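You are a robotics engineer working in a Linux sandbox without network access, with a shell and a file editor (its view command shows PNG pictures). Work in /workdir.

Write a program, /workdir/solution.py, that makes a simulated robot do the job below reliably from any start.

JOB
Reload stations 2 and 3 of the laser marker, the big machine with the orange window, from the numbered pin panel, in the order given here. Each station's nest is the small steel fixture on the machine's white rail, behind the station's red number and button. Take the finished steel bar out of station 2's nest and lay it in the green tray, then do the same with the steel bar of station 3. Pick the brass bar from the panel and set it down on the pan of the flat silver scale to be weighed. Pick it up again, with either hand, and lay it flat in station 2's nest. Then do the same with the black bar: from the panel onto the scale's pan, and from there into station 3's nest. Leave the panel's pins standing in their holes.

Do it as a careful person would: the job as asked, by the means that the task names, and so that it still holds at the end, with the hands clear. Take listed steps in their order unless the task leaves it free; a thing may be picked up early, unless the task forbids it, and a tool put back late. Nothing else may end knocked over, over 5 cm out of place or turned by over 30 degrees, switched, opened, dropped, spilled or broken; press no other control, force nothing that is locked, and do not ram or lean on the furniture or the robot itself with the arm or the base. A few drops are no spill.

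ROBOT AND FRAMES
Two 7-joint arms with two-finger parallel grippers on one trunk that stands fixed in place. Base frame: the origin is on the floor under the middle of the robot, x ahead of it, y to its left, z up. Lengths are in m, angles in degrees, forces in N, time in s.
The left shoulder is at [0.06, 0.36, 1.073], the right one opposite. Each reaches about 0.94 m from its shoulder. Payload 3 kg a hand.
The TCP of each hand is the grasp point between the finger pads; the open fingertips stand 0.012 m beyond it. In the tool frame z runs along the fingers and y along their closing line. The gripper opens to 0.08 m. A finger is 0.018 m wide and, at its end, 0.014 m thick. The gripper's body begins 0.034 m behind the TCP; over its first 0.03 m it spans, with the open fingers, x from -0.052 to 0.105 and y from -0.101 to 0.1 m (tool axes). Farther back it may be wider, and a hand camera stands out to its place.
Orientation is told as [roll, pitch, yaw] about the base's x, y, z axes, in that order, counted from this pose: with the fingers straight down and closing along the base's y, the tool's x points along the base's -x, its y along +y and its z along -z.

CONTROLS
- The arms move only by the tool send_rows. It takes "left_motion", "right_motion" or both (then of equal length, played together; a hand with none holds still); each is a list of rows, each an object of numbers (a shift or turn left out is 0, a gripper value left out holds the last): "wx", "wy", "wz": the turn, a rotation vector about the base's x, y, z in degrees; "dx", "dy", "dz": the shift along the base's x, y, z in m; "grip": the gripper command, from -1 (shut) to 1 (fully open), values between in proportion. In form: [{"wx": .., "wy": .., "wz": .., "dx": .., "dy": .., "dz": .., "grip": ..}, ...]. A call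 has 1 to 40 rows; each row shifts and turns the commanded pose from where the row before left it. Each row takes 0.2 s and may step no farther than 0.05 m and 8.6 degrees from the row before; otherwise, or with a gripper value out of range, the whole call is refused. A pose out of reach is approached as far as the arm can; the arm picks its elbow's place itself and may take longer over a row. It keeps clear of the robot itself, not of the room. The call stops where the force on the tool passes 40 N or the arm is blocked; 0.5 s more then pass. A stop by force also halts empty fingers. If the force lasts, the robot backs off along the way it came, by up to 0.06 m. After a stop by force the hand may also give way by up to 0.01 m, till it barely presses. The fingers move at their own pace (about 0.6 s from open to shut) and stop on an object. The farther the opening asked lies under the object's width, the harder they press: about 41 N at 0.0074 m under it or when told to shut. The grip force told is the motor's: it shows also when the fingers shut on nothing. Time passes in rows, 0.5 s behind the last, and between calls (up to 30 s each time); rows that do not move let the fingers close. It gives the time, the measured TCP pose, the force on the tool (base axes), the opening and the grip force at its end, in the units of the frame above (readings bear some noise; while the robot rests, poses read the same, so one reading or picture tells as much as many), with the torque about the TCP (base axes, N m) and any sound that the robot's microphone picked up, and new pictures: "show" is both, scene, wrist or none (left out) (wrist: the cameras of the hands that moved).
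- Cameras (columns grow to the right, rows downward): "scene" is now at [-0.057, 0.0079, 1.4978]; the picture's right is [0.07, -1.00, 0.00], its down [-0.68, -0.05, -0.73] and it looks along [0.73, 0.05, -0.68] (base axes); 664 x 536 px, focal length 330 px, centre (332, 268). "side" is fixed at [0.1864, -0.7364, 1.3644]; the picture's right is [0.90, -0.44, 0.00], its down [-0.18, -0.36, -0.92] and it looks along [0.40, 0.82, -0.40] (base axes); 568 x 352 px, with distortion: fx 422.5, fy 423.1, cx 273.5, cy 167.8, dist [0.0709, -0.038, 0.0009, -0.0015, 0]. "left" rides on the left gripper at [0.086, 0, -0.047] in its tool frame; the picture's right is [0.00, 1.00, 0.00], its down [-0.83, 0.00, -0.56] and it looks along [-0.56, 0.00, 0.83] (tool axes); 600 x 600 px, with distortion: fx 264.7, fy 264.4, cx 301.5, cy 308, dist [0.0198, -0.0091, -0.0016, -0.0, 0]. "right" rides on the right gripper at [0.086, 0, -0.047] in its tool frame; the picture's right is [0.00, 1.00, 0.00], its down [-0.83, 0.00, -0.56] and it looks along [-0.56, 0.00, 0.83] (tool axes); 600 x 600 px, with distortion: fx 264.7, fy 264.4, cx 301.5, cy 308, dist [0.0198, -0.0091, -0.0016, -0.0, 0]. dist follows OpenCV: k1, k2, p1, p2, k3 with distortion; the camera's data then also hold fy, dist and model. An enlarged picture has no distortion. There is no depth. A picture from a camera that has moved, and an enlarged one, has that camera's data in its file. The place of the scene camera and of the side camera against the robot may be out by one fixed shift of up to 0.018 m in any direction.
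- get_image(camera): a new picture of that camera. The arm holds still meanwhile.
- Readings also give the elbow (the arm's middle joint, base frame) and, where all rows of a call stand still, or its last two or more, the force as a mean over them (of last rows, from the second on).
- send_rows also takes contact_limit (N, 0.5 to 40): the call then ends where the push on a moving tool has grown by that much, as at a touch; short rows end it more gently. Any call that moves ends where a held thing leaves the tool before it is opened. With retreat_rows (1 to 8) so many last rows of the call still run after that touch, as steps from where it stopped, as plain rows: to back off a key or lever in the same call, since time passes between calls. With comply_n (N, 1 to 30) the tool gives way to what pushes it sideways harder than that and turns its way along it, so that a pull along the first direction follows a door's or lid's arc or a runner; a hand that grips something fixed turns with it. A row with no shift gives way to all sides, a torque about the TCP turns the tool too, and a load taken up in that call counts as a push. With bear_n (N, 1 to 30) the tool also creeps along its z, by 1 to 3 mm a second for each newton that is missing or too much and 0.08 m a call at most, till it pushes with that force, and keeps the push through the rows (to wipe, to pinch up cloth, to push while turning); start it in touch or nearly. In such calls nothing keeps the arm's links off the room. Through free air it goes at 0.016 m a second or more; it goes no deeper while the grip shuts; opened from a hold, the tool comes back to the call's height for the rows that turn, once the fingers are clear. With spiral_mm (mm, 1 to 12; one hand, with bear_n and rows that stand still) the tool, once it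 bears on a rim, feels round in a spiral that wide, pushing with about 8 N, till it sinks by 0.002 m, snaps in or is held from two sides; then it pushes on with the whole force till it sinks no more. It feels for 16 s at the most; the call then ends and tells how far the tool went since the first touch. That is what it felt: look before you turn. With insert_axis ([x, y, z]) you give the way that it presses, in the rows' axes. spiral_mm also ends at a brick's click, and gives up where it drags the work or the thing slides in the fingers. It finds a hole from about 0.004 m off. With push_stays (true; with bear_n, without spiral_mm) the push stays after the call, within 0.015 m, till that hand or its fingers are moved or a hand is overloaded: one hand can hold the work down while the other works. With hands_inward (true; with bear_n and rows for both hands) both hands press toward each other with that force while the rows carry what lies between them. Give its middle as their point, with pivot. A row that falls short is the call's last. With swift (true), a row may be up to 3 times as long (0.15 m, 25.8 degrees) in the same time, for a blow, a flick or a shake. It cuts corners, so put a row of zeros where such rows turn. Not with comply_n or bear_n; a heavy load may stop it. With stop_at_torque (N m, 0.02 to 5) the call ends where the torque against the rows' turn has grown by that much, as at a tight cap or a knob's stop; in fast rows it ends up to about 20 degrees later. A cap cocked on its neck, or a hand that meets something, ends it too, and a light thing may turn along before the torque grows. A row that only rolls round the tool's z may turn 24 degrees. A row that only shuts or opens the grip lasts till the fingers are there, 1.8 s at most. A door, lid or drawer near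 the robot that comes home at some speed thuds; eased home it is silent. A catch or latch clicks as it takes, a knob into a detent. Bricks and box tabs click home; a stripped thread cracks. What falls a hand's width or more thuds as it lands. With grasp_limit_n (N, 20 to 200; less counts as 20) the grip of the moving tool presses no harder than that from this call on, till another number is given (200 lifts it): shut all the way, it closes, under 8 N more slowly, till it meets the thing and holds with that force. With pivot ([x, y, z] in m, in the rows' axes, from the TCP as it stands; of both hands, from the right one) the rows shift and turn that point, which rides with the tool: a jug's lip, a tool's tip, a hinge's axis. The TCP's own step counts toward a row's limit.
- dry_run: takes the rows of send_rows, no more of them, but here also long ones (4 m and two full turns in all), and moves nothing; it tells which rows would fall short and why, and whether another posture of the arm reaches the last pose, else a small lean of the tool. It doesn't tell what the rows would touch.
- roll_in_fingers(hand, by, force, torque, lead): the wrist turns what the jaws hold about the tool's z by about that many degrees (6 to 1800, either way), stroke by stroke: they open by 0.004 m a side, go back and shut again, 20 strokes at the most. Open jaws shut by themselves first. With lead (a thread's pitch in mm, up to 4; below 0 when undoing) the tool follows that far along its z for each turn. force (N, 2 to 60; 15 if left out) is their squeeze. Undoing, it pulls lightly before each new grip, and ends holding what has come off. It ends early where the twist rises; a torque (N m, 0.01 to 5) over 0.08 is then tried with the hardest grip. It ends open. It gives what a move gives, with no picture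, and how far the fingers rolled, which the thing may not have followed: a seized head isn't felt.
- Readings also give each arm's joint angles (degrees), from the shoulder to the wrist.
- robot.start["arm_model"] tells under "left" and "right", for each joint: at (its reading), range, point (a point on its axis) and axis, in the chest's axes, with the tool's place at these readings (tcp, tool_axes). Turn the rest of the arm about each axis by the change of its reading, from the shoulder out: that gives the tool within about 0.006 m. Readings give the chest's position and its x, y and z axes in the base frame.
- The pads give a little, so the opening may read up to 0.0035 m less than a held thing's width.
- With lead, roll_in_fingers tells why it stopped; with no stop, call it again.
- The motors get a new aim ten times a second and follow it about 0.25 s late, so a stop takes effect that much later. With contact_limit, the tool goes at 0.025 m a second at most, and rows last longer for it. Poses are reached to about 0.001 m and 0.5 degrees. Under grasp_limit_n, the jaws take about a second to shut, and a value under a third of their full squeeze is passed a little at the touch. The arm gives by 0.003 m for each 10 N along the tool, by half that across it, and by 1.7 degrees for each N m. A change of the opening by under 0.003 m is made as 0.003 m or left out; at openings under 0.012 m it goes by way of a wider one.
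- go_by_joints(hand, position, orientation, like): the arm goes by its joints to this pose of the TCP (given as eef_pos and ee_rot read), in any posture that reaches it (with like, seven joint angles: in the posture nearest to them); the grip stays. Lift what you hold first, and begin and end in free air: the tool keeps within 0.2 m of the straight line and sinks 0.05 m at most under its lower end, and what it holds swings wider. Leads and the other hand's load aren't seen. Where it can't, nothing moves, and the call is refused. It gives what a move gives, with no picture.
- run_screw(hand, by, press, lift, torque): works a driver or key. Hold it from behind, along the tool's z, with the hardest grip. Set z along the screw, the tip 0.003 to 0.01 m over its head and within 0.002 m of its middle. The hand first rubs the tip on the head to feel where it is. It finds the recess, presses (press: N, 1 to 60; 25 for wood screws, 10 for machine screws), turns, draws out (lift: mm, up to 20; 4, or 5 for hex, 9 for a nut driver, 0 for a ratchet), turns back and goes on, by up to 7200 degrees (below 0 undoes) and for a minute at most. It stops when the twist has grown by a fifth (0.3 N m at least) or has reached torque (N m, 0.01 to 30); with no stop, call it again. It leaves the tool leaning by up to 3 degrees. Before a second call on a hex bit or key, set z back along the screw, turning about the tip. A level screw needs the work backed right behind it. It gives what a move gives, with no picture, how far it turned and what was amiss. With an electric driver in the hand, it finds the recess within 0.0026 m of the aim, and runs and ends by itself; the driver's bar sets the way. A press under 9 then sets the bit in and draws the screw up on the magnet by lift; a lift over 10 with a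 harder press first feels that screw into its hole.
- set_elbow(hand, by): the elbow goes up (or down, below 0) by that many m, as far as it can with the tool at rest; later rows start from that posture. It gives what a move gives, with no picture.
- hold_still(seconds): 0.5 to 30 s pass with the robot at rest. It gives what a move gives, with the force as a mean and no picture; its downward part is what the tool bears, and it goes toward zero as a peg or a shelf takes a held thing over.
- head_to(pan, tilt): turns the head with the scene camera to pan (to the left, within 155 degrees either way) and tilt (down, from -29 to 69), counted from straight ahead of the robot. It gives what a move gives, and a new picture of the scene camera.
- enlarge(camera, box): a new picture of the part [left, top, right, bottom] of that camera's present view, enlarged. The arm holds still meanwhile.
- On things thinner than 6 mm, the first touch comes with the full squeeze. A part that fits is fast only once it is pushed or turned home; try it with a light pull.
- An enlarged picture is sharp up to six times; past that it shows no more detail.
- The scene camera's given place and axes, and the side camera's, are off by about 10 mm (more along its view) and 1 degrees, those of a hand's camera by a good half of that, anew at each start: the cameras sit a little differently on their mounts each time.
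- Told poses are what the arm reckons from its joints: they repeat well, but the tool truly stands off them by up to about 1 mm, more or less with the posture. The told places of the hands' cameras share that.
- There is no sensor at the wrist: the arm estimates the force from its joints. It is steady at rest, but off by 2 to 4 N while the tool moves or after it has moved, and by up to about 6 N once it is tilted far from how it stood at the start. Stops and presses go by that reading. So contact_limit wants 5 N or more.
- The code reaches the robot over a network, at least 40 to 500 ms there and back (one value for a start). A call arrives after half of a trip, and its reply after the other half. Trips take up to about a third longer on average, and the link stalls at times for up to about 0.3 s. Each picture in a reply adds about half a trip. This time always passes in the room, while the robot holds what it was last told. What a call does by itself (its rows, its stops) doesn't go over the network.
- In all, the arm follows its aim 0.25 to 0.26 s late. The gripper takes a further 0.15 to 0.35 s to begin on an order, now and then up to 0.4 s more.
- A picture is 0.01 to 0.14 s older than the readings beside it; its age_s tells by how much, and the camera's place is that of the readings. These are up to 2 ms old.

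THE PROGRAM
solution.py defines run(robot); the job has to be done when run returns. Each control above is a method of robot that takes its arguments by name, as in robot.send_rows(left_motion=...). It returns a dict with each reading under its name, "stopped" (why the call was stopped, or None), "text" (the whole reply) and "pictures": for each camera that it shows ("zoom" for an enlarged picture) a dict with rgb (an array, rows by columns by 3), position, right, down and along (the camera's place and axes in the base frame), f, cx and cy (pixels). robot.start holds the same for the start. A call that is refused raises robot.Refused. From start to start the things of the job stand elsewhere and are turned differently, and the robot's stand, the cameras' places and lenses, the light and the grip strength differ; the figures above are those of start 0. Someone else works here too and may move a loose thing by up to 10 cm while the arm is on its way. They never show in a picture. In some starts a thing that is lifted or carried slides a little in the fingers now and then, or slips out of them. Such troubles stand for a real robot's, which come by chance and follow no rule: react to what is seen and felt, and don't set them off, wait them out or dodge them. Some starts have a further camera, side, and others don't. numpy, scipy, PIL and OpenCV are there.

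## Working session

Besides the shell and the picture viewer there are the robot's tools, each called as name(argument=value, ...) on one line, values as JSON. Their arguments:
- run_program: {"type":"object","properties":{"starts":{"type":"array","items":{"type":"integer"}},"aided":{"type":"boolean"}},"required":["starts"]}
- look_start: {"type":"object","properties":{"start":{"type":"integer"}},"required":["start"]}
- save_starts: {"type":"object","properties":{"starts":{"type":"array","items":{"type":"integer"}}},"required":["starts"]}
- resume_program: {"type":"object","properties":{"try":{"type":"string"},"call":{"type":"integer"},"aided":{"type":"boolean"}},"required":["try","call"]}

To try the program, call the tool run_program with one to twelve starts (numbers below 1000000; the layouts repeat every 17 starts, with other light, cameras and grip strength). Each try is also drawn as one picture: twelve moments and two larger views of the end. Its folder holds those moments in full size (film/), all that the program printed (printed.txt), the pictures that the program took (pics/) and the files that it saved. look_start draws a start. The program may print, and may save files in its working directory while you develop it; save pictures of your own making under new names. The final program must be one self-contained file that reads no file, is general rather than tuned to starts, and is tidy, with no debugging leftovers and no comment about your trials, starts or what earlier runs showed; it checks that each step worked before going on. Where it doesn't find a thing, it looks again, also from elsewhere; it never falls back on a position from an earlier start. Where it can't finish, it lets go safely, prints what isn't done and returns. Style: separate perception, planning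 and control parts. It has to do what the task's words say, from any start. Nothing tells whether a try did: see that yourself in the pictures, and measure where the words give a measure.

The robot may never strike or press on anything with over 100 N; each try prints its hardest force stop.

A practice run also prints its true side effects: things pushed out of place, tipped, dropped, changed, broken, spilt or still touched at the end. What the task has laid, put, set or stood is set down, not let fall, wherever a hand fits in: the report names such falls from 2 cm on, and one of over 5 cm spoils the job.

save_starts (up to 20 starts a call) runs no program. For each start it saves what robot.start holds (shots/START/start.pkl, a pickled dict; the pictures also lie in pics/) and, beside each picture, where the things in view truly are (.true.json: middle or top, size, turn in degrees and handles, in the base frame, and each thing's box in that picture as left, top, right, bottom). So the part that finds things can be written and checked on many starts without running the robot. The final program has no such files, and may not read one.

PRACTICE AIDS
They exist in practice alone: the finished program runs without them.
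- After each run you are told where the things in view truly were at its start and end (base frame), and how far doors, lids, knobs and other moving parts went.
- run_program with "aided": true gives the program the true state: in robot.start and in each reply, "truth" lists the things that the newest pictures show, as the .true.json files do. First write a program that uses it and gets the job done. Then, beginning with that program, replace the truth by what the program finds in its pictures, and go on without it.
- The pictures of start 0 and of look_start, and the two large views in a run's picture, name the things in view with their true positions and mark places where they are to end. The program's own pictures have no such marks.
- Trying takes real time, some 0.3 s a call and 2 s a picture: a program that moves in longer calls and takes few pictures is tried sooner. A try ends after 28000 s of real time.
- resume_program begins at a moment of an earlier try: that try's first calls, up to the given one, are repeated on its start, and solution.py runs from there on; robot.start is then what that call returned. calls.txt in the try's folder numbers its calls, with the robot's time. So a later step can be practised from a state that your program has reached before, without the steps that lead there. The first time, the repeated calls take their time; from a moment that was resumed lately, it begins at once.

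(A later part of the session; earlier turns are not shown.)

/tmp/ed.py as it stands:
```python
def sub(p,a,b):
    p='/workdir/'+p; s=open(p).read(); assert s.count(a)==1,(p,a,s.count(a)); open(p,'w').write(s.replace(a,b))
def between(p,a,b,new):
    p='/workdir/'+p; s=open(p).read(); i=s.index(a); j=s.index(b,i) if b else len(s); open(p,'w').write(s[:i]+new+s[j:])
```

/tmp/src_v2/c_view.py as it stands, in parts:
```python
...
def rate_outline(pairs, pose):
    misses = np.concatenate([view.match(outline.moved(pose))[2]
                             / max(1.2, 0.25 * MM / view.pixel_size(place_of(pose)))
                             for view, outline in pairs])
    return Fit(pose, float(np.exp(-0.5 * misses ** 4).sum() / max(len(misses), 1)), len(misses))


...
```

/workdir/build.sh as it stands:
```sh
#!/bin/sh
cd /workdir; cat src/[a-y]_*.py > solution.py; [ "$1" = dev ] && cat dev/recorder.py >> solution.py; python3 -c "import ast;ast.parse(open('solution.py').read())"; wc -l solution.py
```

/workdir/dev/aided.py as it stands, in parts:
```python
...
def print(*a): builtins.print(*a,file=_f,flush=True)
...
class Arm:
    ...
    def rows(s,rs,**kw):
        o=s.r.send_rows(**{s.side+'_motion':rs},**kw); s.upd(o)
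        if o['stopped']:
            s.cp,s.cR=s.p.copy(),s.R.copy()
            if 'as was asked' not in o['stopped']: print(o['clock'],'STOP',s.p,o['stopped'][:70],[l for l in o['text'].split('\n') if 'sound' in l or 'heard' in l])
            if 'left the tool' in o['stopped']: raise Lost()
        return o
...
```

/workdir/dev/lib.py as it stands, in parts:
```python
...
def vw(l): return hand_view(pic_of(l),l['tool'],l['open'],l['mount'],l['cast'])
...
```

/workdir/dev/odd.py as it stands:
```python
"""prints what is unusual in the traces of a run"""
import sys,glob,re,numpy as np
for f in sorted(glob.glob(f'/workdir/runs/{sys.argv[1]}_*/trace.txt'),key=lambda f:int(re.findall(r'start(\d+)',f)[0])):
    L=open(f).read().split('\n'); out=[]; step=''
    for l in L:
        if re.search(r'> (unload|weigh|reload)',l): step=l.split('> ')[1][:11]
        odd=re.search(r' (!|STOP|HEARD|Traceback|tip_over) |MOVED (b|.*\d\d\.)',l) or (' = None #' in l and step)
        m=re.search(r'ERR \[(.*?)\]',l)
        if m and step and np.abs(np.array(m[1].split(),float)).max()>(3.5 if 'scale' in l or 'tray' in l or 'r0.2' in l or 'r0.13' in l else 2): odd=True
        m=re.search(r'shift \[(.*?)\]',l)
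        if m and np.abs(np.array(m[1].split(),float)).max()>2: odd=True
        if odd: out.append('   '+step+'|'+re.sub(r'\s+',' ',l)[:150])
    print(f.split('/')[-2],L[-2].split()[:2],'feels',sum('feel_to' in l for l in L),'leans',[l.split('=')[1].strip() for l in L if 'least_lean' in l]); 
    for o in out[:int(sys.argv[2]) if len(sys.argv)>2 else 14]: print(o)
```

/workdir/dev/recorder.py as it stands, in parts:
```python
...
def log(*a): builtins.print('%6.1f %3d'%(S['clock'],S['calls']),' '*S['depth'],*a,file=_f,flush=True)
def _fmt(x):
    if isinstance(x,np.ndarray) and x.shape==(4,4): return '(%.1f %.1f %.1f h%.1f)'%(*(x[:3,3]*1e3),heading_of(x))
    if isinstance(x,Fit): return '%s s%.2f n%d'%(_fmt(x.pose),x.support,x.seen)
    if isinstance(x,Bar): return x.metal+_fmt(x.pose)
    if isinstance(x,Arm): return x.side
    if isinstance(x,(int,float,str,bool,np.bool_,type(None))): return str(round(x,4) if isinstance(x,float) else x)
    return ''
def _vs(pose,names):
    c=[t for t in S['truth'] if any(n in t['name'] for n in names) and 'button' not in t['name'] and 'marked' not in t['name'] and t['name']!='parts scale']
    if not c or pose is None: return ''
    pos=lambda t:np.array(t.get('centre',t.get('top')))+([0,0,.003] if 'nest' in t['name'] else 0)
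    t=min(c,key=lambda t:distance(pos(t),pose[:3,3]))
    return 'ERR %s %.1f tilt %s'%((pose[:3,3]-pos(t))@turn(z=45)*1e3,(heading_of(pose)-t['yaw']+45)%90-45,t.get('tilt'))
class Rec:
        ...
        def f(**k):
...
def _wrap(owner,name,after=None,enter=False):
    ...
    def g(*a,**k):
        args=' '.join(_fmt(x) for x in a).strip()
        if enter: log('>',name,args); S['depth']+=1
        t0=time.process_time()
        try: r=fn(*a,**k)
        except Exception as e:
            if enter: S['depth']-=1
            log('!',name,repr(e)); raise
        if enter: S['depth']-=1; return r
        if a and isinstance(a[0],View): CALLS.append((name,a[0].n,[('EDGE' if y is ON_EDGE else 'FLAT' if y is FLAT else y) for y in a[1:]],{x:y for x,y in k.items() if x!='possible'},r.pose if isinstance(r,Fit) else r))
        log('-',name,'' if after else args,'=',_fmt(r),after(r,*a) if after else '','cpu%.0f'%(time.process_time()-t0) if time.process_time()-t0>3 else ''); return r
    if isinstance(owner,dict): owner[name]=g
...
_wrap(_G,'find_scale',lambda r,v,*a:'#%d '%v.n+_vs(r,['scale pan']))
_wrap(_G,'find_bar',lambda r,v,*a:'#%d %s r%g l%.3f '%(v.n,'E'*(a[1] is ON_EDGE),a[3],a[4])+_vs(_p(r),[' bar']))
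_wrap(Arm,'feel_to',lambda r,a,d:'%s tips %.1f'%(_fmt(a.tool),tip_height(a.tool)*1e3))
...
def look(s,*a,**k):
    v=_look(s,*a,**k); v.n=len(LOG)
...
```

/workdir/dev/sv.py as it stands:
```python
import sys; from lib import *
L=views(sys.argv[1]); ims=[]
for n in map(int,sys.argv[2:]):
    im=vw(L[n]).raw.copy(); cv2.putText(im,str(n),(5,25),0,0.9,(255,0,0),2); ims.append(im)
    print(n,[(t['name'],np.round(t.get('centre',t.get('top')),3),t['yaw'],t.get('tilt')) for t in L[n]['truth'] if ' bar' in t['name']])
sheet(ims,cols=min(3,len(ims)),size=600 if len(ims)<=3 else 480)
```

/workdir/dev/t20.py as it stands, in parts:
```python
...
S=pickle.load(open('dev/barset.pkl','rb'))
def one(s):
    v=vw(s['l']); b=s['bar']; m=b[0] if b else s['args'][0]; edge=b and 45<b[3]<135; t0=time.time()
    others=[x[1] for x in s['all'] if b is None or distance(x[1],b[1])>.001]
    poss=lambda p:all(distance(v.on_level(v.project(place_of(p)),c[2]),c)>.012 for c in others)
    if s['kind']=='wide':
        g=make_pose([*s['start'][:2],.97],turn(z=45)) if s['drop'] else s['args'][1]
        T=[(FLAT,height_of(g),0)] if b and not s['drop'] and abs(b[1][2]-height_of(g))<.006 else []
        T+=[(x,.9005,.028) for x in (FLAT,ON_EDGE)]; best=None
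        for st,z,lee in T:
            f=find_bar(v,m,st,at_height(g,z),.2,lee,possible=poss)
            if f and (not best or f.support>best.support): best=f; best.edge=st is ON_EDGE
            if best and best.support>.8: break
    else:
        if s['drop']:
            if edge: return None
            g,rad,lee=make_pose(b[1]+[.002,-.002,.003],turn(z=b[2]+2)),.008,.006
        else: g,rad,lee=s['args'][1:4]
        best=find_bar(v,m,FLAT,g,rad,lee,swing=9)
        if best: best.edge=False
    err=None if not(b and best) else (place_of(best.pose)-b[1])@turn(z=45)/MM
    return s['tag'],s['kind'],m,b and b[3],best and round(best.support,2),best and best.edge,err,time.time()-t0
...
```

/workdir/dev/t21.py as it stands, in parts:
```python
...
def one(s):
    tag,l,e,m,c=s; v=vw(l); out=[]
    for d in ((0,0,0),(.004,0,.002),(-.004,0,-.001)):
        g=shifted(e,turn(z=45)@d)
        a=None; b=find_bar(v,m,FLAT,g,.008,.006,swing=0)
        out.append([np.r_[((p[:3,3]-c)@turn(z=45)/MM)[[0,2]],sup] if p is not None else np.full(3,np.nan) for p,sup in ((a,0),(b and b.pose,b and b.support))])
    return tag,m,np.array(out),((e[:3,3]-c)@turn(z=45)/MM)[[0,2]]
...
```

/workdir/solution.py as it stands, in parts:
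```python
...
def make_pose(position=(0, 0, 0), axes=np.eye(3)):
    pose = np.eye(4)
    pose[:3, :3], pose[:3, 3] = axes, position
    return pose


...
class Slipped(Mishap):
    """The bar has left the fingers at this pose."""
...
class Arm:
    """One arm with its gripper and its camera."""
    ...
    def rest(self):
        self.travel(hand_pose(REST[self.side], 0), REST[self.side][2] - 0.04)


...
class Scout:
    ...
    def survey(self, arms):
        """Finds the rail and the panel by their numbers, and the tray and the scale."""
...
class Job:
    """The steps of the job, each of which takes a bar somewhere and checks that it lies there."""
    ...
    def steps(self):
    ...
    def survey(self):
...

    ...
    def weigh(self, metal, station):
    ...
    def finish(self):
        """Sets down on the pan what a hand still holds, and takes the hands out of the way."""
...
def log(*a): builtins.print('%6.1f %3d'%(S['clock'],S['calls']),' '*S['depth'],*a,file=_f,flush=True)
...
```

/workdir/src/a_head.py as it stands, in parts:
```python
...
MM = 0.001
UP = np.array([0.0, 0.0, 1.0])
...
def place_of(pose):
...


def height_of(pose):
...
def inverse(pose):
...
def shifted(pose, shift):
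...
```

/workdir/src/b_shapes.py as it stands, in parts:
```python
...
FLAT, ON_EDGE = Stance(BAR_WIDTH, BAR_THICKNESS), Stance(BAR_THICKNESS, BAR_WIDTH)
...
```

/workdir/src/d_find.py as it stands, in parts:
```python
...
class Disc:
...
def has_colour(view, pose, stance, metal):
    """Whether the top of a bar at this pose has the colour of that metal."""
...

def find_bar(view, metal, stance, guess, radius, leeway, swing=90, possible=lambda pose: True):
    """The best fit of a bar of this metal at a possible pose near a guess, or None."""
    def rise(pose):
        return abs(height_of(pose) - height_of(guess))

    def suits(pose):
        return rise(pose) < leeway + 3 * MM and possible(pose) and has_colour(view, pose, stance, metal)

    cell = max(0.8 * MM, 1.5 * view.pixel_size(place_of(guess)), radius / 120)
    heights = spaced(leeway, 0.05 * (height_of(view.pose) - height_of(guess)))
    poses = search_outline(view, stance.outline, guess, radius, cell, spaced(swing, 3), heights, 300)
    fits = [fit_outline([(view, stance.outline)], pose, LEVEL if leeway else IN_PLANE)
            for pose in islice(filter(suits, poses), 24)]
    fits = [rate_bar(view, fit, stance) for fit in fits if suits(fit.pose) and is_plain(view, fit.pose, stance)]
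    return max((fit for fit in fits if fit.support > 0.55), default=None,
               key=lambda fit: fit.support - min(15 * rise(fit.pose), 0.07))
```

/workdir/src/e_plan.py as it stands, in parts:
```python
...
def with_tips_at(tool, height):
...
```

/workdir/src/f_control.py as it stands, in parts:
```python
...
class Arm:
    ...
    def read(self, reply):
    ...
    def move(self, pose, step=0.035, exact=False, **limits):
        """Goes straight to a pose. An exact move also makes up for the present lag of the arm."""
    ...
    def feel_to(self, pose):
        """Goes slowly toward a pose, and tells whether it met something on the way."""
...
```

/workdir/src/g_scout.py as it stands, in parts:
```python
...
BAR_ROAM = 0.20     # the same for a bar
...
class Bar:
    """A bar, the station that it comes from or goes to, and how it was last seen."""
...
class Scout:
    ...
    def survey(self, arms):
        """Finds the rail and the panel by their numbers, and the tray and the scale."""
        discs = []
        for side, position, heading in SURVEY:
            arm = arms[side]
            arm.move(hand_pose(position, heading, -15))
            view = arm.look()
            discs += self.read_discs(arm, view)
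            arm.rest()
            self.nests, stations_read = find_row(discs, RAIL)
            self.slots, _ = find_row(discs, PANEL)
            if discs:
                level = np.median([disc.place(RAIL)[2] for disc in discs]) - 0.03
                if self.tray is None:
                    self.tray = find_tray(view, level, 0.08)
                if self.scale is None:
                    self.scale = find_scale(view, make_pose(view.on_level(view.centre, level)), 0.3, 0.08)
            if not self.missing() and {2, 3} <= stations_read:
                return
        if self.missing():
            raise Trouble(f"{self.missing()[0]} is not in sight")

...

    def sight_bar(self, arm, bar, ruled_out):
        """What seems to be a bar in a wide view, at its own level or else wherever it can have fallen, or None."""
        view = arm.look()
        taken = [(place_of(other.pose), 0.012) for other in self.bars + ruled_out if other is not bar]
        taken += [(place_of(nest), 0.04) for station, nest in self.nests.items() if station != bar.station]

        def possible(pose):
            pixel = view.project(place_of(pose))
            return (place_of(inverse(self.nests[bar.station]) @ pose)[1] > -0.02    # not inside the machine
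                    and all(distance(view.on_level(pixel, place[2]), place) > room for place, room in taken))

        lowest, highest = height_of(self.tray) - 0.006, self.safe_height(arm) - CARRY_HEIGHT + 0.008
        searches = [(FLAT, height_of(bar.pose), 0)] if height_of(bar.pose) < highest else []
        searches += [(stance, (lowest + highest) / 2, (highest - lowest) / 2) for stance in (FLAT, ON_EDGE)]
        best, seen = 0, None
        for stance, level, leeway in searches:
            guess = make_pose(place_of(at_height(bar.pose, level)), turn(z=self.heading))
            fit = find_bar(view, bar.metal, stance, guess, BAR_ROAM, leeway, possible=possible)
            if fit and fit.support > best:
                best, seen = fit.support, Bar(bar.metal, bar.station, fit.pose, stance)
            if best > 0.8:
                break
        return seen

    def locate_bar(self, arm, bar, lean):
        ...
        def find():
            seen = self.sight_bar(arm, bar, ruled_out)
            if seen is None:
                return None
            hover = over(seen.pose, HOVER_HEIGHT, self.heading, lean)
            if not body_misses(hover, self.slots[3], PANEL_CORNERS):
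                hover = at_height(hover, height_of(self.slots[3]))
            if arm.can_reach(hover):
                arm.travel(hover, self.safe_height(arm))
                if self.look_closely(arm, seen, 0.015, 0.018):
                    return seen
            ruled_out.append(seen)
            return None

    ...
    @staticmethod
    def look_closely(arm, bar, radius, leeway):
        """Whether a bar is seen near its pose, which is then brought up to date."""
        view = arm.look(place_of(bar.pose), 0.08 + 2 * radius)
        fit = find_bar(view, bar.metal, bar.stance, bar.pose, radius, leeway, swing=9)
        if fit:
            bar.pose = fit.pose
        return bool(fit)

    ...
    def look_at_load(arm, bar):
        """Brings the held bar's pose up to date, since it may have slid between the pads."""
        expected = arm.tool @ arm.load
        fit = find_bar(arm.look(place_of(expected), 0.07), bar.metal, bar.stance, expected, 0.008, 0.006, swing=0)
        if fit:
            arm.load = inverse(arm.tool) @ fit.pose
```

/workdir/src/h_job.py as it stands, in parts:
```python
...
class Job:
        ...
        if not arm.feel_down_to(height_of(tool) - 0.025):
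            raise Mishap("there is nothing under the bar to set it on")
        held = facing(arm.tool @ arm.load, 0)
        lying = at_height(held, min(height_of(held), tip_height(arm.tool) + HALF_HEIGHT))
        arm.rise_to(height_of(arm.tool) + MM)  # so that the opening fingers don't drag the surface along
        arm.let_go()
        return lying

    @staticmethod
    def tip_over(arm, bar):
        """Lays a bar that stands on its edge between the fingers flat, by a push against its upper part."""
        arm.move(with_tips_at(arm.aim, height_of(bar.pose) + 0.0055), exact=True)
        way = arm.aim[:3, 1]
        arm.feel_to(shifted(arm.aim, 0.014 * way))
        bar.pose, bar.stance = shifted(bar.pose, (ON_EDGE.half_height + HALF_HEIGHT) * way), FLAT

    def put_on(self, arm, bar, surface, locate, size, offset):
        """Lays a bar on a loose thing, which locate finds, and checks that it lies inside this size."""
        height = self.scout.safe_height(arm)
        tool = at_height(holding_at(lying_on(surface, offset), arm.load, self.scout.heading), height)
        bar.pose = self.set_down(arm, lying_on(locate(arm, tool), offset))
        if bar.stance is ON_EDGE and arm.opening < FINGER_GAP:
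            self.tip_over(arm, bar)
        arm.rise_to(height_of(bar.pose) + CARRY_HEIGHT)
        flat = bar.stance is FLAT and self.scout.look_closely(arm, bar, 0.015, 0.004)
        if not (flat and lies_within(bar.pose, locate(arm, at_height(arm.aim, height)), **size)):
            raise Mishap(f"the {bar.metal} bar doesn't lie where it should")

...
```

```bash
cd /workdir; python3 dev/odd.py 014 40 | cut -c1-150
```

```text
014_start1 ['279.9', '221'] feels 12 leans ['16', '0', '0', '0']
014_start6 ['305.9', '211'] feels 12 leans ['8', '0', '0', '0']
014_start18 ['341.3', '219'] feels 12 leans ['16', '0', '0', '0']
014_start21 ['248.5', '215'] feels 12 leans ['8', '0', '0', '0']
014_start24 ['619.8', '338'] feels 23 leans ['8', '0', '0']
   weigh brass| 129.7 110 STOP stopped in row 1 (left hand): the held thing left the tool; the commanded pose i
   weigh brass| 129.7 110 ! put_on_scale Slipped('the bar slipped out of the fingers')
   weigh brass| 132.4 114 - find_bar = (695.1 363.1 932.9 h38.3) s0.59 n291 #39 r0.2 l0.050 ERR [ 15.7 -1.4 -36.1] -3.7 tilt 90 cpu6
   weigh brass| 179.2 138 - find_bar = None #42 r0.015 l0.004 
   weigh brass| 179.2 138 ! put_on_scale Mishap("the brass bar doesn't lie where it should")
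   weigh brass| 183.9 143 - find_bar = (522.9 142.1 898.4 h45.4) s0.63 n291 #43 r0.2 l0.000 ERR [ 4.9 -10.5 -2.6] 0.4 tilt 89 
   weigh brass| 183.9 143 - find_bar = (529.5 108.4 897.3 h-39.2) s0.56 n291 #43 r0.2 l0.050 ERR [-14.2 -39. -3.7] 5.8 tilt 89 cpu9
   weigh brass| 183.9 143 - find_bar = (507.4 142.5 916.3 h45.8) s0.92 n264 #43 E r0.2 l0.050 ERR [-5.7 0.8 15.3] 0.8 tilt 89 cpu8
   weigh brass| 243.3 170 - find_bar = None #46 r0.015 l0.004 
   weigh brass| 243.3 170 ! put_on_scale Mishap("the brass bar doesn't lie where it should")
   weigh brass| 248.1 175 - find_bar = (521.0 140.8 899.6 h45.4) s0.56 n291 #47 r0.2 l0.000 ERR [ 2.6 -10.1 -1.4] 0.4 tilt 89 
   weigh brass| 248.1 175 - find_bar = (522.9 143.6 908.2 h45.5) s0.61 n291 #47 r0.2 l0.050 ERR [ 6. -9.4 7.2] 0.5 tilt 89 cpu9
   weigh brass| 248.1 175 - find_bar = (505.5 141.4 920.3 h45.8) s0.84 n264 #47 E r0.2 l0.050 ERR [-7.8 1.3 19.3] 0.8 tilt 89 cpu9
   weigh brass| 305.8 201 - find_bar = None #50 r0.015 l0.004 
   weigh brass| 305.8 201 ! put_on_scale Mishap("the brass bar doesn't lie where it should")
   weigh brass| 310.4 206 - find_bar = (523.9 143.0 898.5 h44.5) s0.57 n291 #51 r0.2 l0.000 ERR [ 4.9 -10.5 -2.5] -0.5 tilt 89 
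   weigh brass| 310.4 206 - find_bar = (525.6 144.3 894.4 h44.6) s0.67 n291 #51 r0.2 l0.050 ERR [ 7. -10.8 -6.6] -0.4 tilt 89 cpu9
   weigh brass| 310.4 206 - find_bar = (506.9 142.4 918.6 h45.0) s0.91 n264 #51 E r0.2 l0.050 ERR [-7.5 1. 17.6] 0.0 tilt 89 cpu9
   weigh brass| 371.0 233 - find_bar = None #54 r0.015 l0.004 
   weigh brass| 371.0 233 ! put_on_scale Mishap("the brass bar doesn't lie where it should")
   weigh brass| 375.7 238 - find_bar = (523.3 141.9 898.6 h45.2) s0.58 n291 #55 r0.2 l0.000 ERR [ 5.1 -10.9 -2.4] 0.2 tilt 89 
   weigh brass| 375.7 238 - find_bar = (530.6 108.7 896.6 h-39.2) s0.57 n291 #55 r0.2 l0.050 ERR [-13.2 -39.5 -4.4] 5.8 tilt 89 cpu9
   weigh brass| 435.3 264 - find_bar = None #58 r0.015 l0.004 
   weigh brass| 435.3 264 ! put_on_scale Mishap("the brass bar doesn't lie where it should")
   weigh brass| 440.1 269 - find_bar = None #59 r0.2 l0.000 
   weigh brass| 440.1 269 - find_bar = (514.7 138.3 918.2 h45.1) s0.65 n291 #59 r0.2 l0.050 ERR [-2.8 -9.5 17.2] 0.1 tilt 89 cpu8
   weigh brass| 498.3 295 - find_bar = None #62 r0.015 l0.004 
   weigh brass| 498.3 295 ! put_on_scale Mishap("the brass bar doesn't lie where it should")
   weigh brass| 503.1 300 - find_bar = (521.7 140.8 898.4 h45.2) s0.68 n291 #63 r0.2 l0.000 ERR [ 3.2 -10.5 -2.6] 0.2 tilt 89 
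   weigh brass| 503.1 300 - find_bar = (525.2 143.7 893.1 h45.1) s0.64 n291 #63 r0.2 l0.050 ERR [ 7.7 -10.9 -7.9] 0.1 tilt 89 cpu8
   weigh brass| 503.1 300 - find_bar = (501.4 137.3 924.2 h45.4) s0.82 n264 #63 E r0.2 l0.050 ERR [-13.6 1.3 23.2] 0.4 tilt 89 cpu8
   weigh brass| 524.6 304 - find_bar = None #64 E r0.015 l0.018 
   weigh brass| 528.3 308 - find_bar = None #65 r0.2 l0.000 
   weigh brass| 528.3 308 - find_bar = (466.4 160.4 922.3 h-37.7) s0.56 n252 #65 r0.2 l0.050 ERR [-22.1 42.4 21.3] 7.3 tilt 89 cpu8
   weigh brass| 528.3 308 - find_bar = None #65 E r0.2 l0.050 cpu7
   weigh brass| 550.7 312 - find_bar = None #66 r0.015 l0.018 
   weigh brass| 555.7 316 - find_bar = (525.6 104.4 898.4 h142.1) s0.60 n291 #67 r0.2 l0.000 ERR [-19.8 -39. -2.6] 7.1 tilt 89 
   weigh brass| 555.7 316 - find_bar = (491.4 140.7 945.4 h46.2) s0.57 n226 #67 r0.2 l0.050 ERR [-18.3 10.8 44.4] 1.2 tilt 89 cpu6
   weigh brass| 555.7 316 - find_bar = None #67 E r0.2 l0.050 cpu6
   weigh brass| 575.8 320 - find_bar = None #68 r0.015 l0.018 
```

View /workdir/runs/014_start24/film.png

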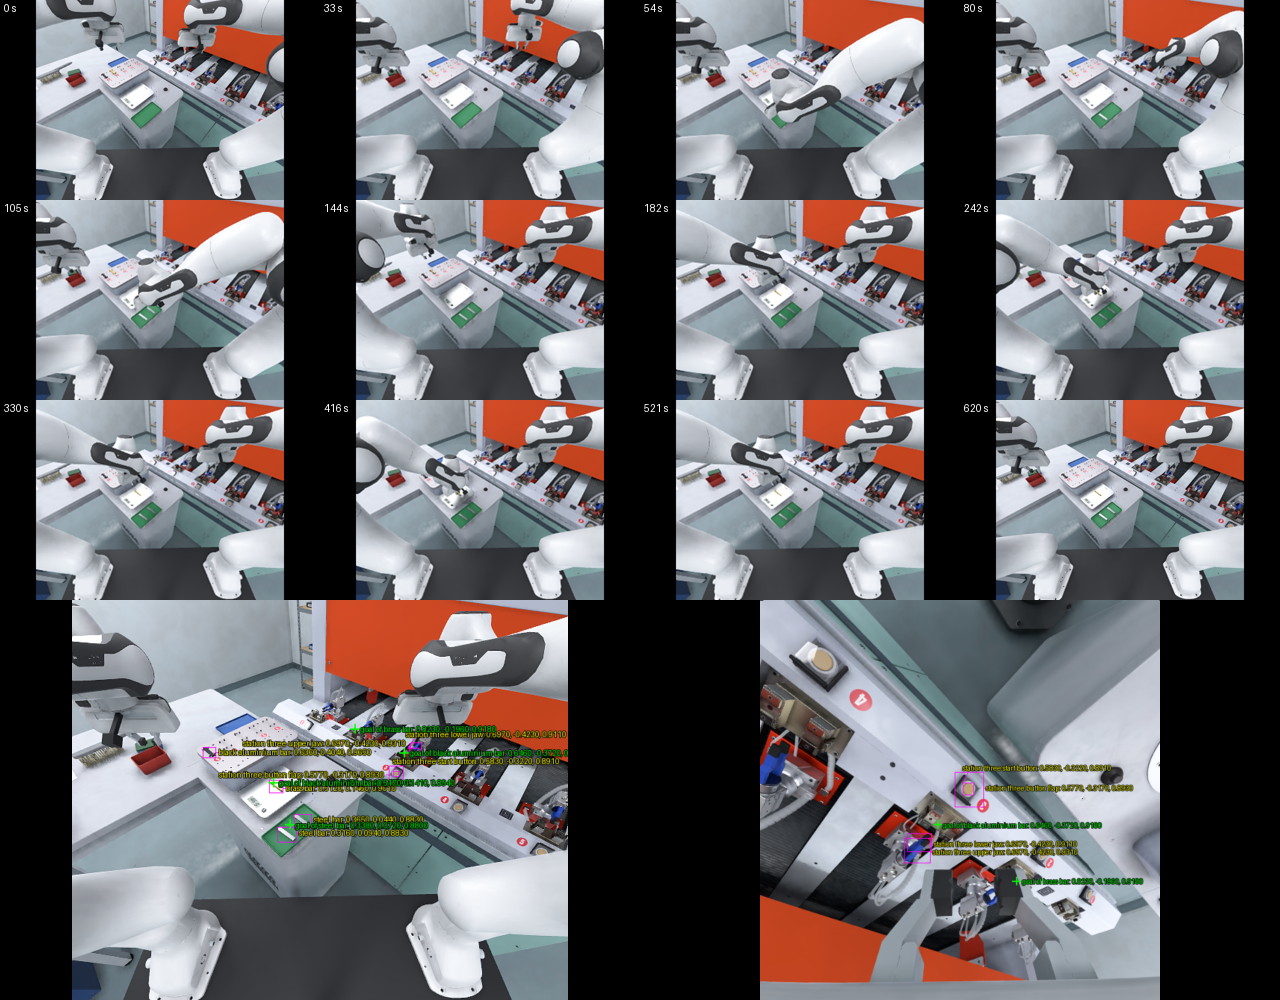

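```bash
cd /workdir; grep -A24 "Slipped" runs/014_start24/trace.txt | cut -c1-150; python3 dev/sv.py 014_start24 39 40 41 42 43 44 | head -0;  python3 dev/sv.py 014_start24 39 40 42 43 44 64 >/dev/null
```

```text
 129.7 110   ! put_on_scale Slipped('the bar slipped out of the fingers')
 129.7 110   > pick left brass(681.5 345.0 1001.8 h44.8) 0
 132.4 114    - find_bar  = (695.1 363.1 932.9 h38.3) s0.59 n291 #39  r0.2 l0.050 ERR [ 15.7  -1.4 -36.1] -3.7 tilt 90 cpu6
 132.4 114    - find_bar  = (682.7 351.8 970.6 h45.0) s0.94 n190 #39 E r0.2 l0.050 ERR [-1.1 -0.6  1.6] 3.0 tilt 90 cpu6
 146.3 118    - find_bar  = (683.1 352.0 969.2 h45.1) s0.91 n264 #40 E r0.015 l0.018 ERR [-0.7 -0.8  0.2] 3.1 tilt 90 
 146.3 119    > grasp left brass(683.1 352.0 969.2 h45.1) (683.1 352.0 972.2 h-134.9) 0.006
 152.2 123     - come_down  = None miss [-0.7 -0.2  0.1] 0.33 goal (683.1 352.0 987.7 h-134.9) 
 157.2 124     - feel_to  = True (682.5 351.6 975.5 h-134.6) tips 963.5 
 158.5 125   > put_on_scale left brass(683.1 352.0 969.2 h45.1)
 162.1 129    - find_scale  = (517.8 140.2 894.1 h45.5) #41 ERR [-0.  -1.1  0.1] 0.5 tilt None 
 171.9 132    - feel_to  = True (516.8 139.8 907.4 h-134.4) tips 895.4 
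 178.1 136    - feel_to  = False (507.9 149.5 915.5 h-134.4) tips 903.5 
 179.2 138    - find_bar  = None #42  r0.015 l0.004  
 179.2 138   ! put_on_scale Mishap("the brass bar doesn't lie where it should")
 179.2 138   > pick left brass(510.7 146.8 898.4 h45.3) 0
 183.9 143    - find_bar  = (522.9 142.1 898.4 h45.4) s0.63 n291 #43  r0.2 l0.000 ERR [  4.9 -10.5  -2.6] 0.4 tilt 89 
 183.9 143    - find_bar  = (529.5 108.4 897.3 h-39.2) s0.56 n291 #43  r0.2 l0.050 ERR [-14.2 -39.   -3.7] 5.8 tilt 89 cpu9
 183.9 143    - find_bar  = (507.4 142.5 916.3 h45.8) s0.92 n264 #43 E r0.2 l0.050 ERR [-5.7  0.8 15.3] 0.8 tilt 89 cpu8
 206.4 147    - find_bar  = (512.4 145.6 900.8 h45.8) s0.89 n264 #44 E r0.015 l0.018 ERR [ 0.  -0.6 -0.2] 0.8 tilt 89 
 206.4 150    > grasp left brass(512.4 145.6 900.8 h45.8) (512.4 145.6 903.8 h-134.2) 0.006
 217.0 155     - come_down  = None miss [ 0.1  0.5 -0.1] 0.19 goal (512.4 145.6 919.3 h-134.2) 
 221.6 156     - feel_to  = True (512.5 145.6 907.2 h-134.3) tips 895.2 
 223.2 157   > put_on_scale left brass(512.4 145.6 900.8 h45.8)
 226.2 161    - find_scale  = (517.0 140.2 893.6 h45.4) #45 ERR [-0.5 -0.6 -0.4] 0.4 tilt None 
 235.4 164    - feel_to  = True (517.5 139.7 908.6 h-134.3) tips 896.6 Exception ignored on flushing sys.stdout:
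BrokenPipeError: [Errno 32] Broken pipe
```

View /workdir/pics/t.png

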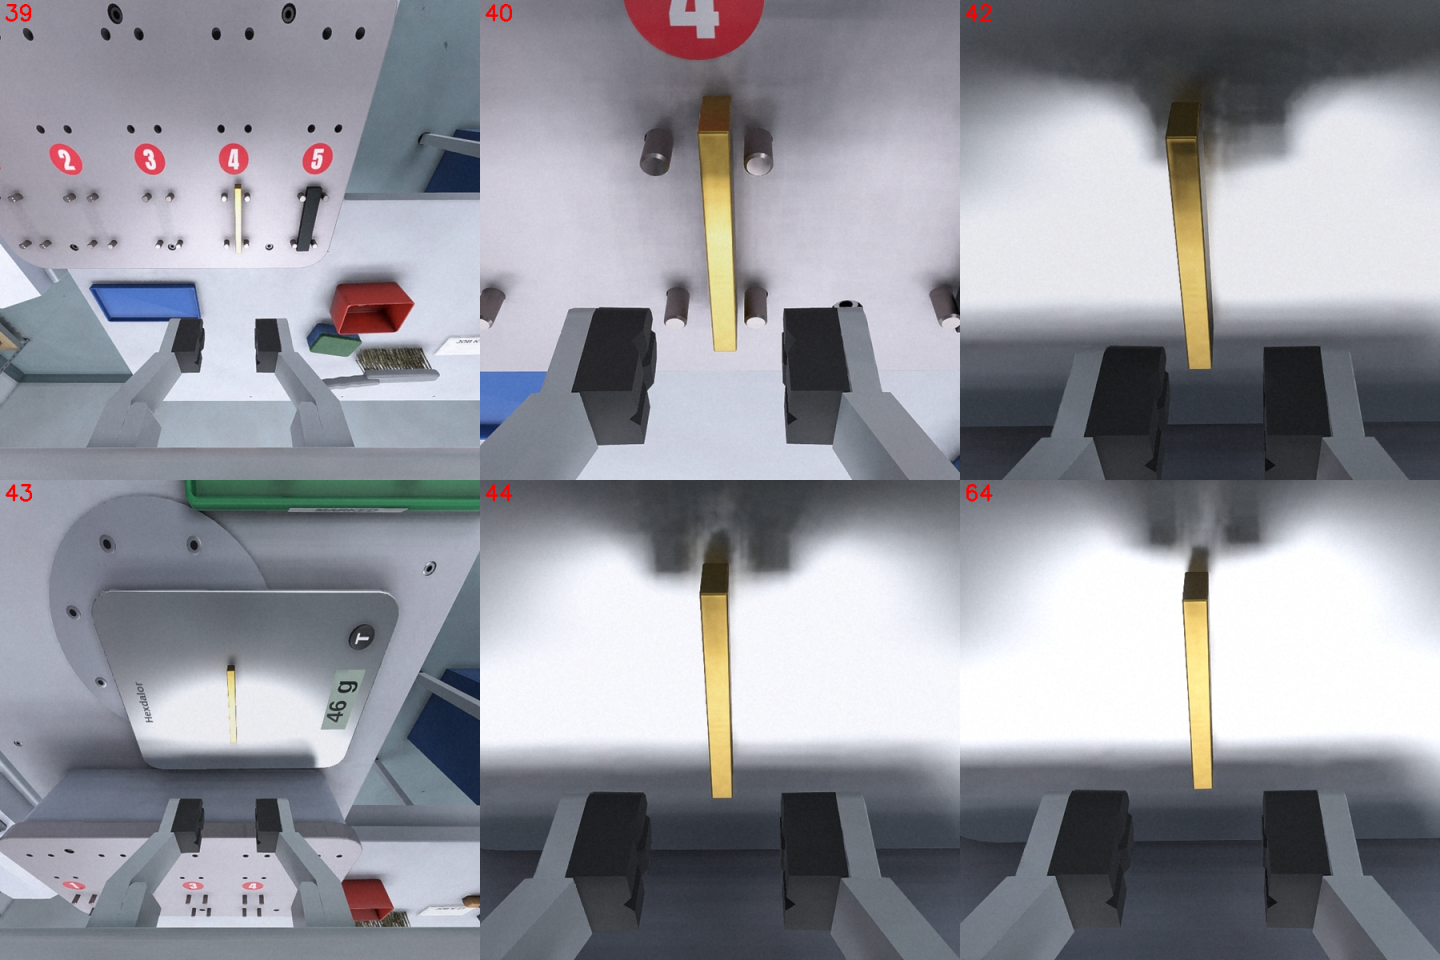

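```bash
cd /workdir; python3 - <<'E'
exec(open('/tmp/ed.py').read())
p='src/d_find.py'
sub(p,'''    return max((fit for fit in fits if fit.support > 0.55), default=None,
               key=lambda fit: fit.support - min(15 * rise(fit.pose), 0.07))
''','''    return max((fit for fit in fits if fit.support > 0.55), key=lambda fit: fit.support, default=None)
''')
sub(p,'''    def rise(pose):
        return abs(height_of(pose) - height_of(guess))

    def suits(pose):
        return rise(pose) < leeway + 3 * MM and possible(pose) and has_colour(view, pose, stance, metal)
''','''    def suits(pose):
        return (abs(height_of(pose) - height_of(guess)) < leeway + 3 * MM and possible(pose)
                and has_colour(view, pose, stance, metal))
''')
p='src/h_job.py'
between(p,'''        """Lays a bar that stands''','''        bar.pose, bar.stance = shifted''','''        """Lays a bar that stands on its edge between the fingers flat, by a push that rises along its side."""
        way, start = arm.aim[:3, 1], with_tips_at(arm.aim, height_of(bar.pose) + 0.002)
        arm.move(start, exact=True)
        arm.feel_to(shifted(start, 0.005 * way))
        arm.feel_to(shifted(start, 0.016 * way + 0.008 * UP))
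''')
sub('dev/t20.py',"else: g,rad,lee=s['args'][1:4]","else:\n            g,rad,lee=s['args'][1:4]\n            if lee: rad,lee=.02,.028")
sub('dev/t20.py',",.008,.006\n",",.02,.028\n")
E
export OMP_NUM_THREADS=1 OPENBLAS_NUM_THREADS=1; python3 dev/t21.py | head -3;  python3 dev/t20.py close,nest; ./build.sh dev; grep -n "" runs/014_start24/calls.txt | sed -n 122,134p | cut -c1-150
```

```text
steel 25 none [[25, 0], [25, 0], [25, 1]] along>1.5 [[0, 11], [0, 10], [0, 13]] z>1.5 [[0, 4], [0, 3], [0, 3]] [0.66 0.7  0.8 ]
brass 33 none [[33, 0], [33, 0], [33, 0]] along>1.5 [[0, 0], [0, 0], [0, 0]] z>1.5 [[0, 3], [0, 4], [0, 3]] [0.68 0.87 0.9 ]
black 34 none [[34, 0], [34, 0], [34, 0]] along>1.5 [[0, 0], [0, 0], [0, 0]] z>1.5 [[0, 3], [0, 3], [0, 3]] [0.83 0.86 0.9 ]
close 131 good 113 rating [0.69 0.86 0.88 0.93] cpu 1.1
   013_start2#45 steel 179 0.89 False [ 3.62 -0.71 -4.01]
   013_start2#55 steel 1 0.91 False [ 4.21  1.07 -4.04]
   013_start2#60 steel 180 0.91 False [ 4.46 -0.83 -4.1 ]
   013_start9#35 steel 0 0.9 False [ 6.04 -0.59 -5.21]
   013_start9#90 black 4 0.66 False [ 0.08 -1.58 -2.57]
   011_start3#37 steel 0 0.86 False [ 6.19  0.26 -3.52]
   012_start24#37 steel None 0.64 False None
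nest 48 good 47 rating [0.67 0.71 0.76 0.85] cpu 0.3
1423 solution.py
122:122 151.1 s send_rows
123:123 152.2 s send_rows
124:124 157.2 s send_rows
125:125 158.5 s send_rows
126:126 158.7 s dry_run
127:127 159.8 s send_rows
128:128 162.1 s send_rows
129:129 162.2 s enlarge
130:130 163.7 s send_rows
131:131 168.2 s send_rows
132:132 171.9 s send_rows
133:133 172.7 s send_rows
134:134 173.8 s send_rows
```

```bash
cd /workdir; python3 - <<'E'
exec(open('/tmp/ed.py').read())
p='src/d_find.py'
sub(p,'''    return max((fit for fit in fits if fit.support > 0.55), key=lambda fit: fit.support, default=None)
''','''    return [fit for fit in sorted(fits, key=lambda fit: -fit.support) if fit.support > 0.55]
''')
sub(p,'''def find_bar(view''','''def find_bars(view''')
sub(p,'''The best fit of a bar of this metal at a possible pose near a guess, or None.''','''The fits of a bar of this metal at possible poses near a guess, the best first.''')
p='src/g_scout.py'
sub(p,'''    def sight_bar(self, arm, bar, ruled_out):''','''    def sight_bar(self, arm, view, bar, ruled_out):''')
sub(p,'''        view = arm.look()
        taken =''','''        taken =''')
sub(p,'''            fit = find_bar(view, bar.metal, stance, guess, BAR_ROAM, leeway, possible=possible)
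            if fit and fit.support > best:
                best, seen = fit.support, Bar(bar.metal, bar.station, fit.pose, stance)
''','''            fits = find_bars(view, bar.metal, stance, guess, BAR_ROAM, leeway, possible=possible)
            if fits and fits[0].support > best:
                best, seen = fits[0].support, Bar(bar.metal, bar.station, fits[0].pose, stance)
''')
sub(p,'''            seen = self.sight_bar(arm, bar, ruled_out)
''','''            view = arm.look()
            seen = self.sight_bar(arm, view, bar, ruled_out)
''')
sub(p,"self.look_closely(arm, seen, 0.015, 0.018)","self.look_closely(arm, seen, 0.02, 0.028, [view])")
between(p,"    def look_closely","    @staticmethod\n    def look_at_load",'''    def look_closely(arm, bar, radius, leeway, earlier_views=()):
        """Whether a bar is seen near its pose, which is then brought up to date. Earlier views settle its height."""
        view = arm.look(place_of(bar.pose), 0.08 + 2 * radius)
        fits = find_bars(view, bar.metal, bar.stance, bar.pose, radius, leeway, swing=9)
        if fits:
            earlier = [(other, bar.stance.outline) for other in earlier_views]
            bar.pose = max(fits, key=lambda fit: fit.support + sum(
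                rate_outline([pair], fit.pose).support / 2 for pair in earlier)).pose
        return bool(fits)

''')
sub(p,'''        fit = find_bar(arm.look(place_of(expected), 0.07), bar.metal, bar.stance, expected, 0.008, 0.006, swing=0)
        if fit:
            arm.load = inverse(arm.tool) @ fit.pose
''','''        fits = find_bars(arm.look(place_of(expected), 0.07), bar.metal, bar.stance, expected, 0.008, 0.006, swing=0)
        if fits:
            arm.load = inverse(arm.tool) @ fits[0].pose
''')
sub('src/h_job.py',"look_closely(arm, bar, 0.015, 0.004)","look_closely(arm, bar, 0.015, 0.002)")
p='dev/recorder.py'
sub(p,"_wrap(_G,'find_bar',lambda r,v,*a:'#%d %s r%g l%.3f '%(v.n,'E'*(a[1] is ON_EDGE),a[3],a[4])+_vs(_p(r),[' bar']))","_wrap(_G,'find_bars',lambda r,v,*a:'#%d %s r%g l%.3f '%(v.n,'E'*(a[1] is ON_EDGE),a[3],a[4])+_vs(r[0].pose if r else None,[' bar']))")
sub(p,"def _fmt(x):\n","def _fmt(x):\n    if isinstance(x,list): return _fmt(x[0]) if x else 'None'\n")
sub(p,"r.pose if isinstance(r,Fit) else r))\n        log","[f.pose for f in r[:1]] if isinstance(r,list) else r))\n        log")
sub(p,"""args=' '.join(_fmt(x) for x in a).strip()""","""args=' '.join(_fmt(x) for x in a).strip()+(' '+_vs(a[2].pose,[' bar']) if name=='grasp' else '')""")
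p='dev/lib.py'
open('/workdir/'+p,'a').write('''
def find_bar(*a,**k): return next(iter(find_bars(*a,**k)),None)
''')
p='dev/t20.py'
sub(p,"""        best=find_bar(v,m,FLAT,g,rad,lee,swing=9)
""","""        i=[k for k,x in enumerate(S) if x['tag']==s['tag']][0]; W=[x for x in S[max(i-3,0):i] if x['kind']=='wide' and x['l']['side']==s['l']['side'] and abs(x['l']['clock']-s['l']['clock'])<12][-1:]
        if not W and lee: rad,lee=.015,.002
        W=[vw(x['l']) for x in W if lee]
        best=max(find_bars(v,m,FLAT,g,rad,lee,swing=9),key=lambda f:f.support+sum(rate_outline([(w,FLAT.outline)],f.pose).support/2 for w in W),default=None)
""")
E
export OMP_NUM_THREADS=1 OPENBLAS_NUM_THREADS=1; python3 dev/t20.py close,nest; ./build.sh dev
```

```text
close 131 good 117 rating [0.69 0.84 0.88 0.93] cpu 0.9
   013_start2#40 steel 180 0.85 False [ 1.05 -0.28 -2.94]
   013_start9#90 black 4 0.66 False [ 0.08 -1.58 -2.57]
nest 48 good 47 rating [0.67 0.71 0.76 0.85] cpu 0.3
1426 solution.py
```

```bash
cd /workdir; cat > dev/resume.py <<'E'


def _run(robot):
    robot.start=dict(robot.start,pictures={s:robot.get_image(camera=s)['pictures'][s] for s in('left','right')})
    job=Job(robot); job.survey()
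    try: job.weigh('brass',2)
    except Trouble as e: builtins.print(e)
E
./build.sh dev; cat dev/resume.py >> solution.py
```

```text
1426 solution.py
```

resume_program(try="014_start24", call=110, aided=true)

```text
start 24: the program ran to its end; ended at 221 s after 71 calls; force stops 0; side effects: none; picture: runs/015_start24/film.png
truly, at the start (base frame, m): steel bar middle [0.823, -0.196, 0.921], turned 135.0 degrees; done tray top [0.338, 0.072, 0.88], turned 135.0 degrees; steel bar middle [0.646, -0.372, 0.921], turned 135.0 degrees; brass bar middle [0.687, 0.353, 0.965], turned 135.0 degrees; parts scale pan top [0.517, 0.141, 0.894], turned -135.0 degrees; station two nest top [0.823, -0.196, 0.918], turned 135.0 degrees; black aluminium bar middle [0.636, 0.404, 0.965], turned 135.0 degrees; station three nest top [0.646, -0.372, 0.918], turned 135.0 degrees; locating pin middle [0.661, 0.342, 0.963], turned 135.0 degrees; locating pin middle [0.676, 0.327, 0.963], turned 135.0 degrees; locating pin middle [0.625, 0.378, 0.963], turned 135.0 degrees; locating pin middle [0.61, 0.393, 0.963], turned 135.0 degrees; locating pin middle [0.711, 0.292, 0.963], turned 135.0 degrees; locating pin middle [0.727, 0.277, 0.963], turned 135.0 degrees; locating pin middle [0.698, 0.379, 0.963], turned 135.0 degrees; locating pin middle [0.713, 0.364, 0.963], turned 135.0 degrees
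truly, at the end (base frame, m): steel bar middle [0.316, 0.094, 0.883], turned 141.0 degrees; done tray top [0.338, 0.072, 0.88], turned 135.0 degrees; steel bar middle [0.365, 0.044, 0.883], turned 138.0 degrees; brass bar middle [0.51, 0.148, 0.897], turned 135.0 degrees; parts scale pan top [0.517, 0.141, 0.894], turned -135.0 degrees; station two nest top [0.823, -0.196, 0.918], turned 135.0 degrees; black aluminium bar middle [0.636, 0.404, 0.965], turned 135.0 degrees; station three nest top [0.646, -0.372, 0.918], turned 135.0 degrees; station three button flap middle [0.577, -0.317, 0.893], turned to -0.0 degrees (shut 0.0, open 115.0); station three start button middle [0.583, -0.322, 0.891], slid to -0.0 (shut 0.0, open 0.004); locating pin middle [0.61, 0.393, 0.963], turned 135.0 degrees; locating pin middle [0.625, 0.378, 0.963], turned 135.0 degrees; locating pin middle [0.647, 0.43, 0.963], turned 135.0 degrees; locating pin middle [0.662, 0.415, 0.963], turned 135.0 degrees; station three upper jaw middle [0.697, -0.423, 0.931], slid to -0.0 (shut 0.0, open 0.004); station three lower jaw middle [0.697, -0.423, 0.911], slid to -0.0 (shut 0.0, open 0.004)
truly, parts that move: station three button flap turns from 0 (shut) to 115 (open) degrees: -0 at the start, -0 to -0 on the way, -0 at the end; station three start button slides from 0 (shut) to 4 (open) mm: -0 at the start, -0 to -0 on the way, -0 at the end; station three upper jaw slides from 0 (shut) to 4 (open) mm: -0 at the start, -0 to -0 on the way, -0 at the end; station two upper jaw slides from 0 (shut) to 4 (open) mm: -0 at the start, -0 to -0 on the way, -0 at the end; station two lower jaw slides from 0 (shut) to 4 (open) mm: -0 at the start, -0 to -0 on the way, -0 at the end; station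 two start button slides from 0 (shut) to 4 (open) mm: -0 at the start, -0 to -0 on the way, -0 at the end; station two button flap turns from 0 (shut) to 115 (open) degrees: -0 at the start, -0 to -0 on the way, -0 at the end; station two swivel head turns from 0 (shut) to 180 (open) degrees: 0 at the start, 0 to 0 on the way, 0 at the end
```

```bash
cd /workdir; grep -A24 "> weigh" runs/015_start24/trace.txt | cut -c1-150
cat > dev/inject.py <<'E'


# ---- development only: lets go of bars on the way, to practise recovery ----
RNG=None; PLAN={}
_send=Arm.send
def send(s,rows,**limits):
    job=S['job']
    if s.load is not None and not limits and len(rows)>1 and PLAN.get('left',0)>0:
        step=np.array([rows[0].get(k,0) for k in('dx','dy','dz')]); N=job.scout.nests[2]; ok=[]
        for k in range(len(rows)):
            p=place_of(s.tool)+step*(k+1.2); v=place_of(inverse(N)@make_pose(p))[1]
            near=v<.075
            if (near or v>.25) and p[2]>height_of(N)+.015: ok+=[k]*(PLAN['near'] if near else 1)
        if ok and (RNG.random()<.3 or abs(step[2])<.002):
            k=RNG.choice(ok); PLAN['left']-=1; load,s.load=s.load,None
            roll=RNG.uniform(-8,8)*(RNG.random()<.6); ax=(s.tool@load)[:3,0]*roll
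            new=[dict(r) for r in rows[:k+2]]; new[max(k-1,0)]['grip']=-.3
            new[0].update({n:new[0].get(n,0)+a*.7 for n,a in zip(('wx','wy','wz'),ax)})
            if np.linalg.norm([new[0][n] for n in('wx','wy','wz')])>8.5: new[0].update(wx=0,wy=0,wz=0)
            _send(s,new+[{}]); _send(s,[{'grip':-1}]); s.aim=s.tool; log('INJECT',_fmt(s.tool)); raise Slipped(s.tool@load)
    return _send(s,rows,**limits)
Arm.send=send
_transfer=Job.transfer
def transfer(s,arm,bar,lean,put):
    global RNG
    if RNG is None: RNG=np.random.default_rng(int(abs(place_of(s.right.mount)[0])*1e9)%2**31)
    S['job']=s; PLAN.update(left=1,near=RNG.choice([1,6]))
    return _transfer(s,arm,bar,lean,put)
Job.transfer=transfer
def _run(robot):
    job=Job(robot)
    for name,step in job.steps():
        try: step()
        except Trouble as e:
            builtins.print('FAILED',name,':',e); log('! FAILED',name,e)
            if name.startswith('find'): break
            PLAN['left']=0
            for arm in job.arms.values():
                arm.rest()
            if 'station' in name and 'steel' in name and e: continue
    PLAN['left']=0; job.finish()
E
./build.sh dev; cat dev/inject.py >> solution.py
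```

```text
 163.1  37  > weigh brass 2
 163.1  38   - least_lean left (739.0 301.6 964.7 h44.9) = 0  
 163.1  38   > pick left brass(739.0 301.6 964.7 h44.9) 0
 166.1  41    - find_bars  = (684.3 355.4 964.7 h44.9) s0.57 n291 #23  r0.2 l0.000 ERR [ 2.6  0.8 -4.3] 2.9 tilt 90 
 166.1  41    - find_bars  = None #23  r0.2 l0.053  cpu4
 166.1  41    - find_bars  = (684.1 341.6 975.7 h45.3) s0.67 n264 #23 E r0.2 l0.053 ERR [-7.3 -8.8  6.7] 3.3 tilt 90 cpu4
 177.3  44    - find_bars  = (683.1 351.6 969.1 h45.4) s0.87 n190 #24 E r0.02 l0.028 ERR [-0.9 -1.1  0.1] 3.4 tilt 90 
 177.3  45    > grasp left brass(683.1 351.6 969.1 h45.4) (683.1 351.6 972.1 h-134.6) 0.006 ERR [-0.9 -1.1  0.1] 3.4 tilt 90
 183.0  49     - come_down  = None miss [ 0.2 -0.   0.2] 0.60 goal (683.1 351.6 987.6 h-134.6) 
 187.6  50     - feel_to  = True (683.9 351.4 975.7 h-134.6) tips 963.7 
 188.9  51   > put_on_scale left brass(683.1 351.6 969.1 h45.4)
 192.5  55    - find_scale  = (517.2 139.8 893.7 h45.4) #25 ERR [-0.7 -1.  -0.3] 0.4 tilt None 
 201.7  58    - feel_to  = True (518.0 139.2 907.5 h-134.9) tips 895.4 
 206.4  62    - feel_to  = False (513.9 143.1 912.3 h-134.9) tips 900.2 
 209.9  63    - feel_to  = False (505.5 151.0 920.9 h-134.9) tips 908.8 
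 211.0  65    - find_bars  = (509.9 147.4 897.2 h45.0) s0.92 n291 #26  r0.015 l0.002 ERR [-0.5 -0.4  0.2] 0.0 tilt 1 
 213.3  68    - find_scale  = (517.0 140.0 893.8 h45.3) #27 ERR [-0.7 -0.7 -0.2] 0.3 tilt None 
 220.8  71  END
1426 solution.py
```

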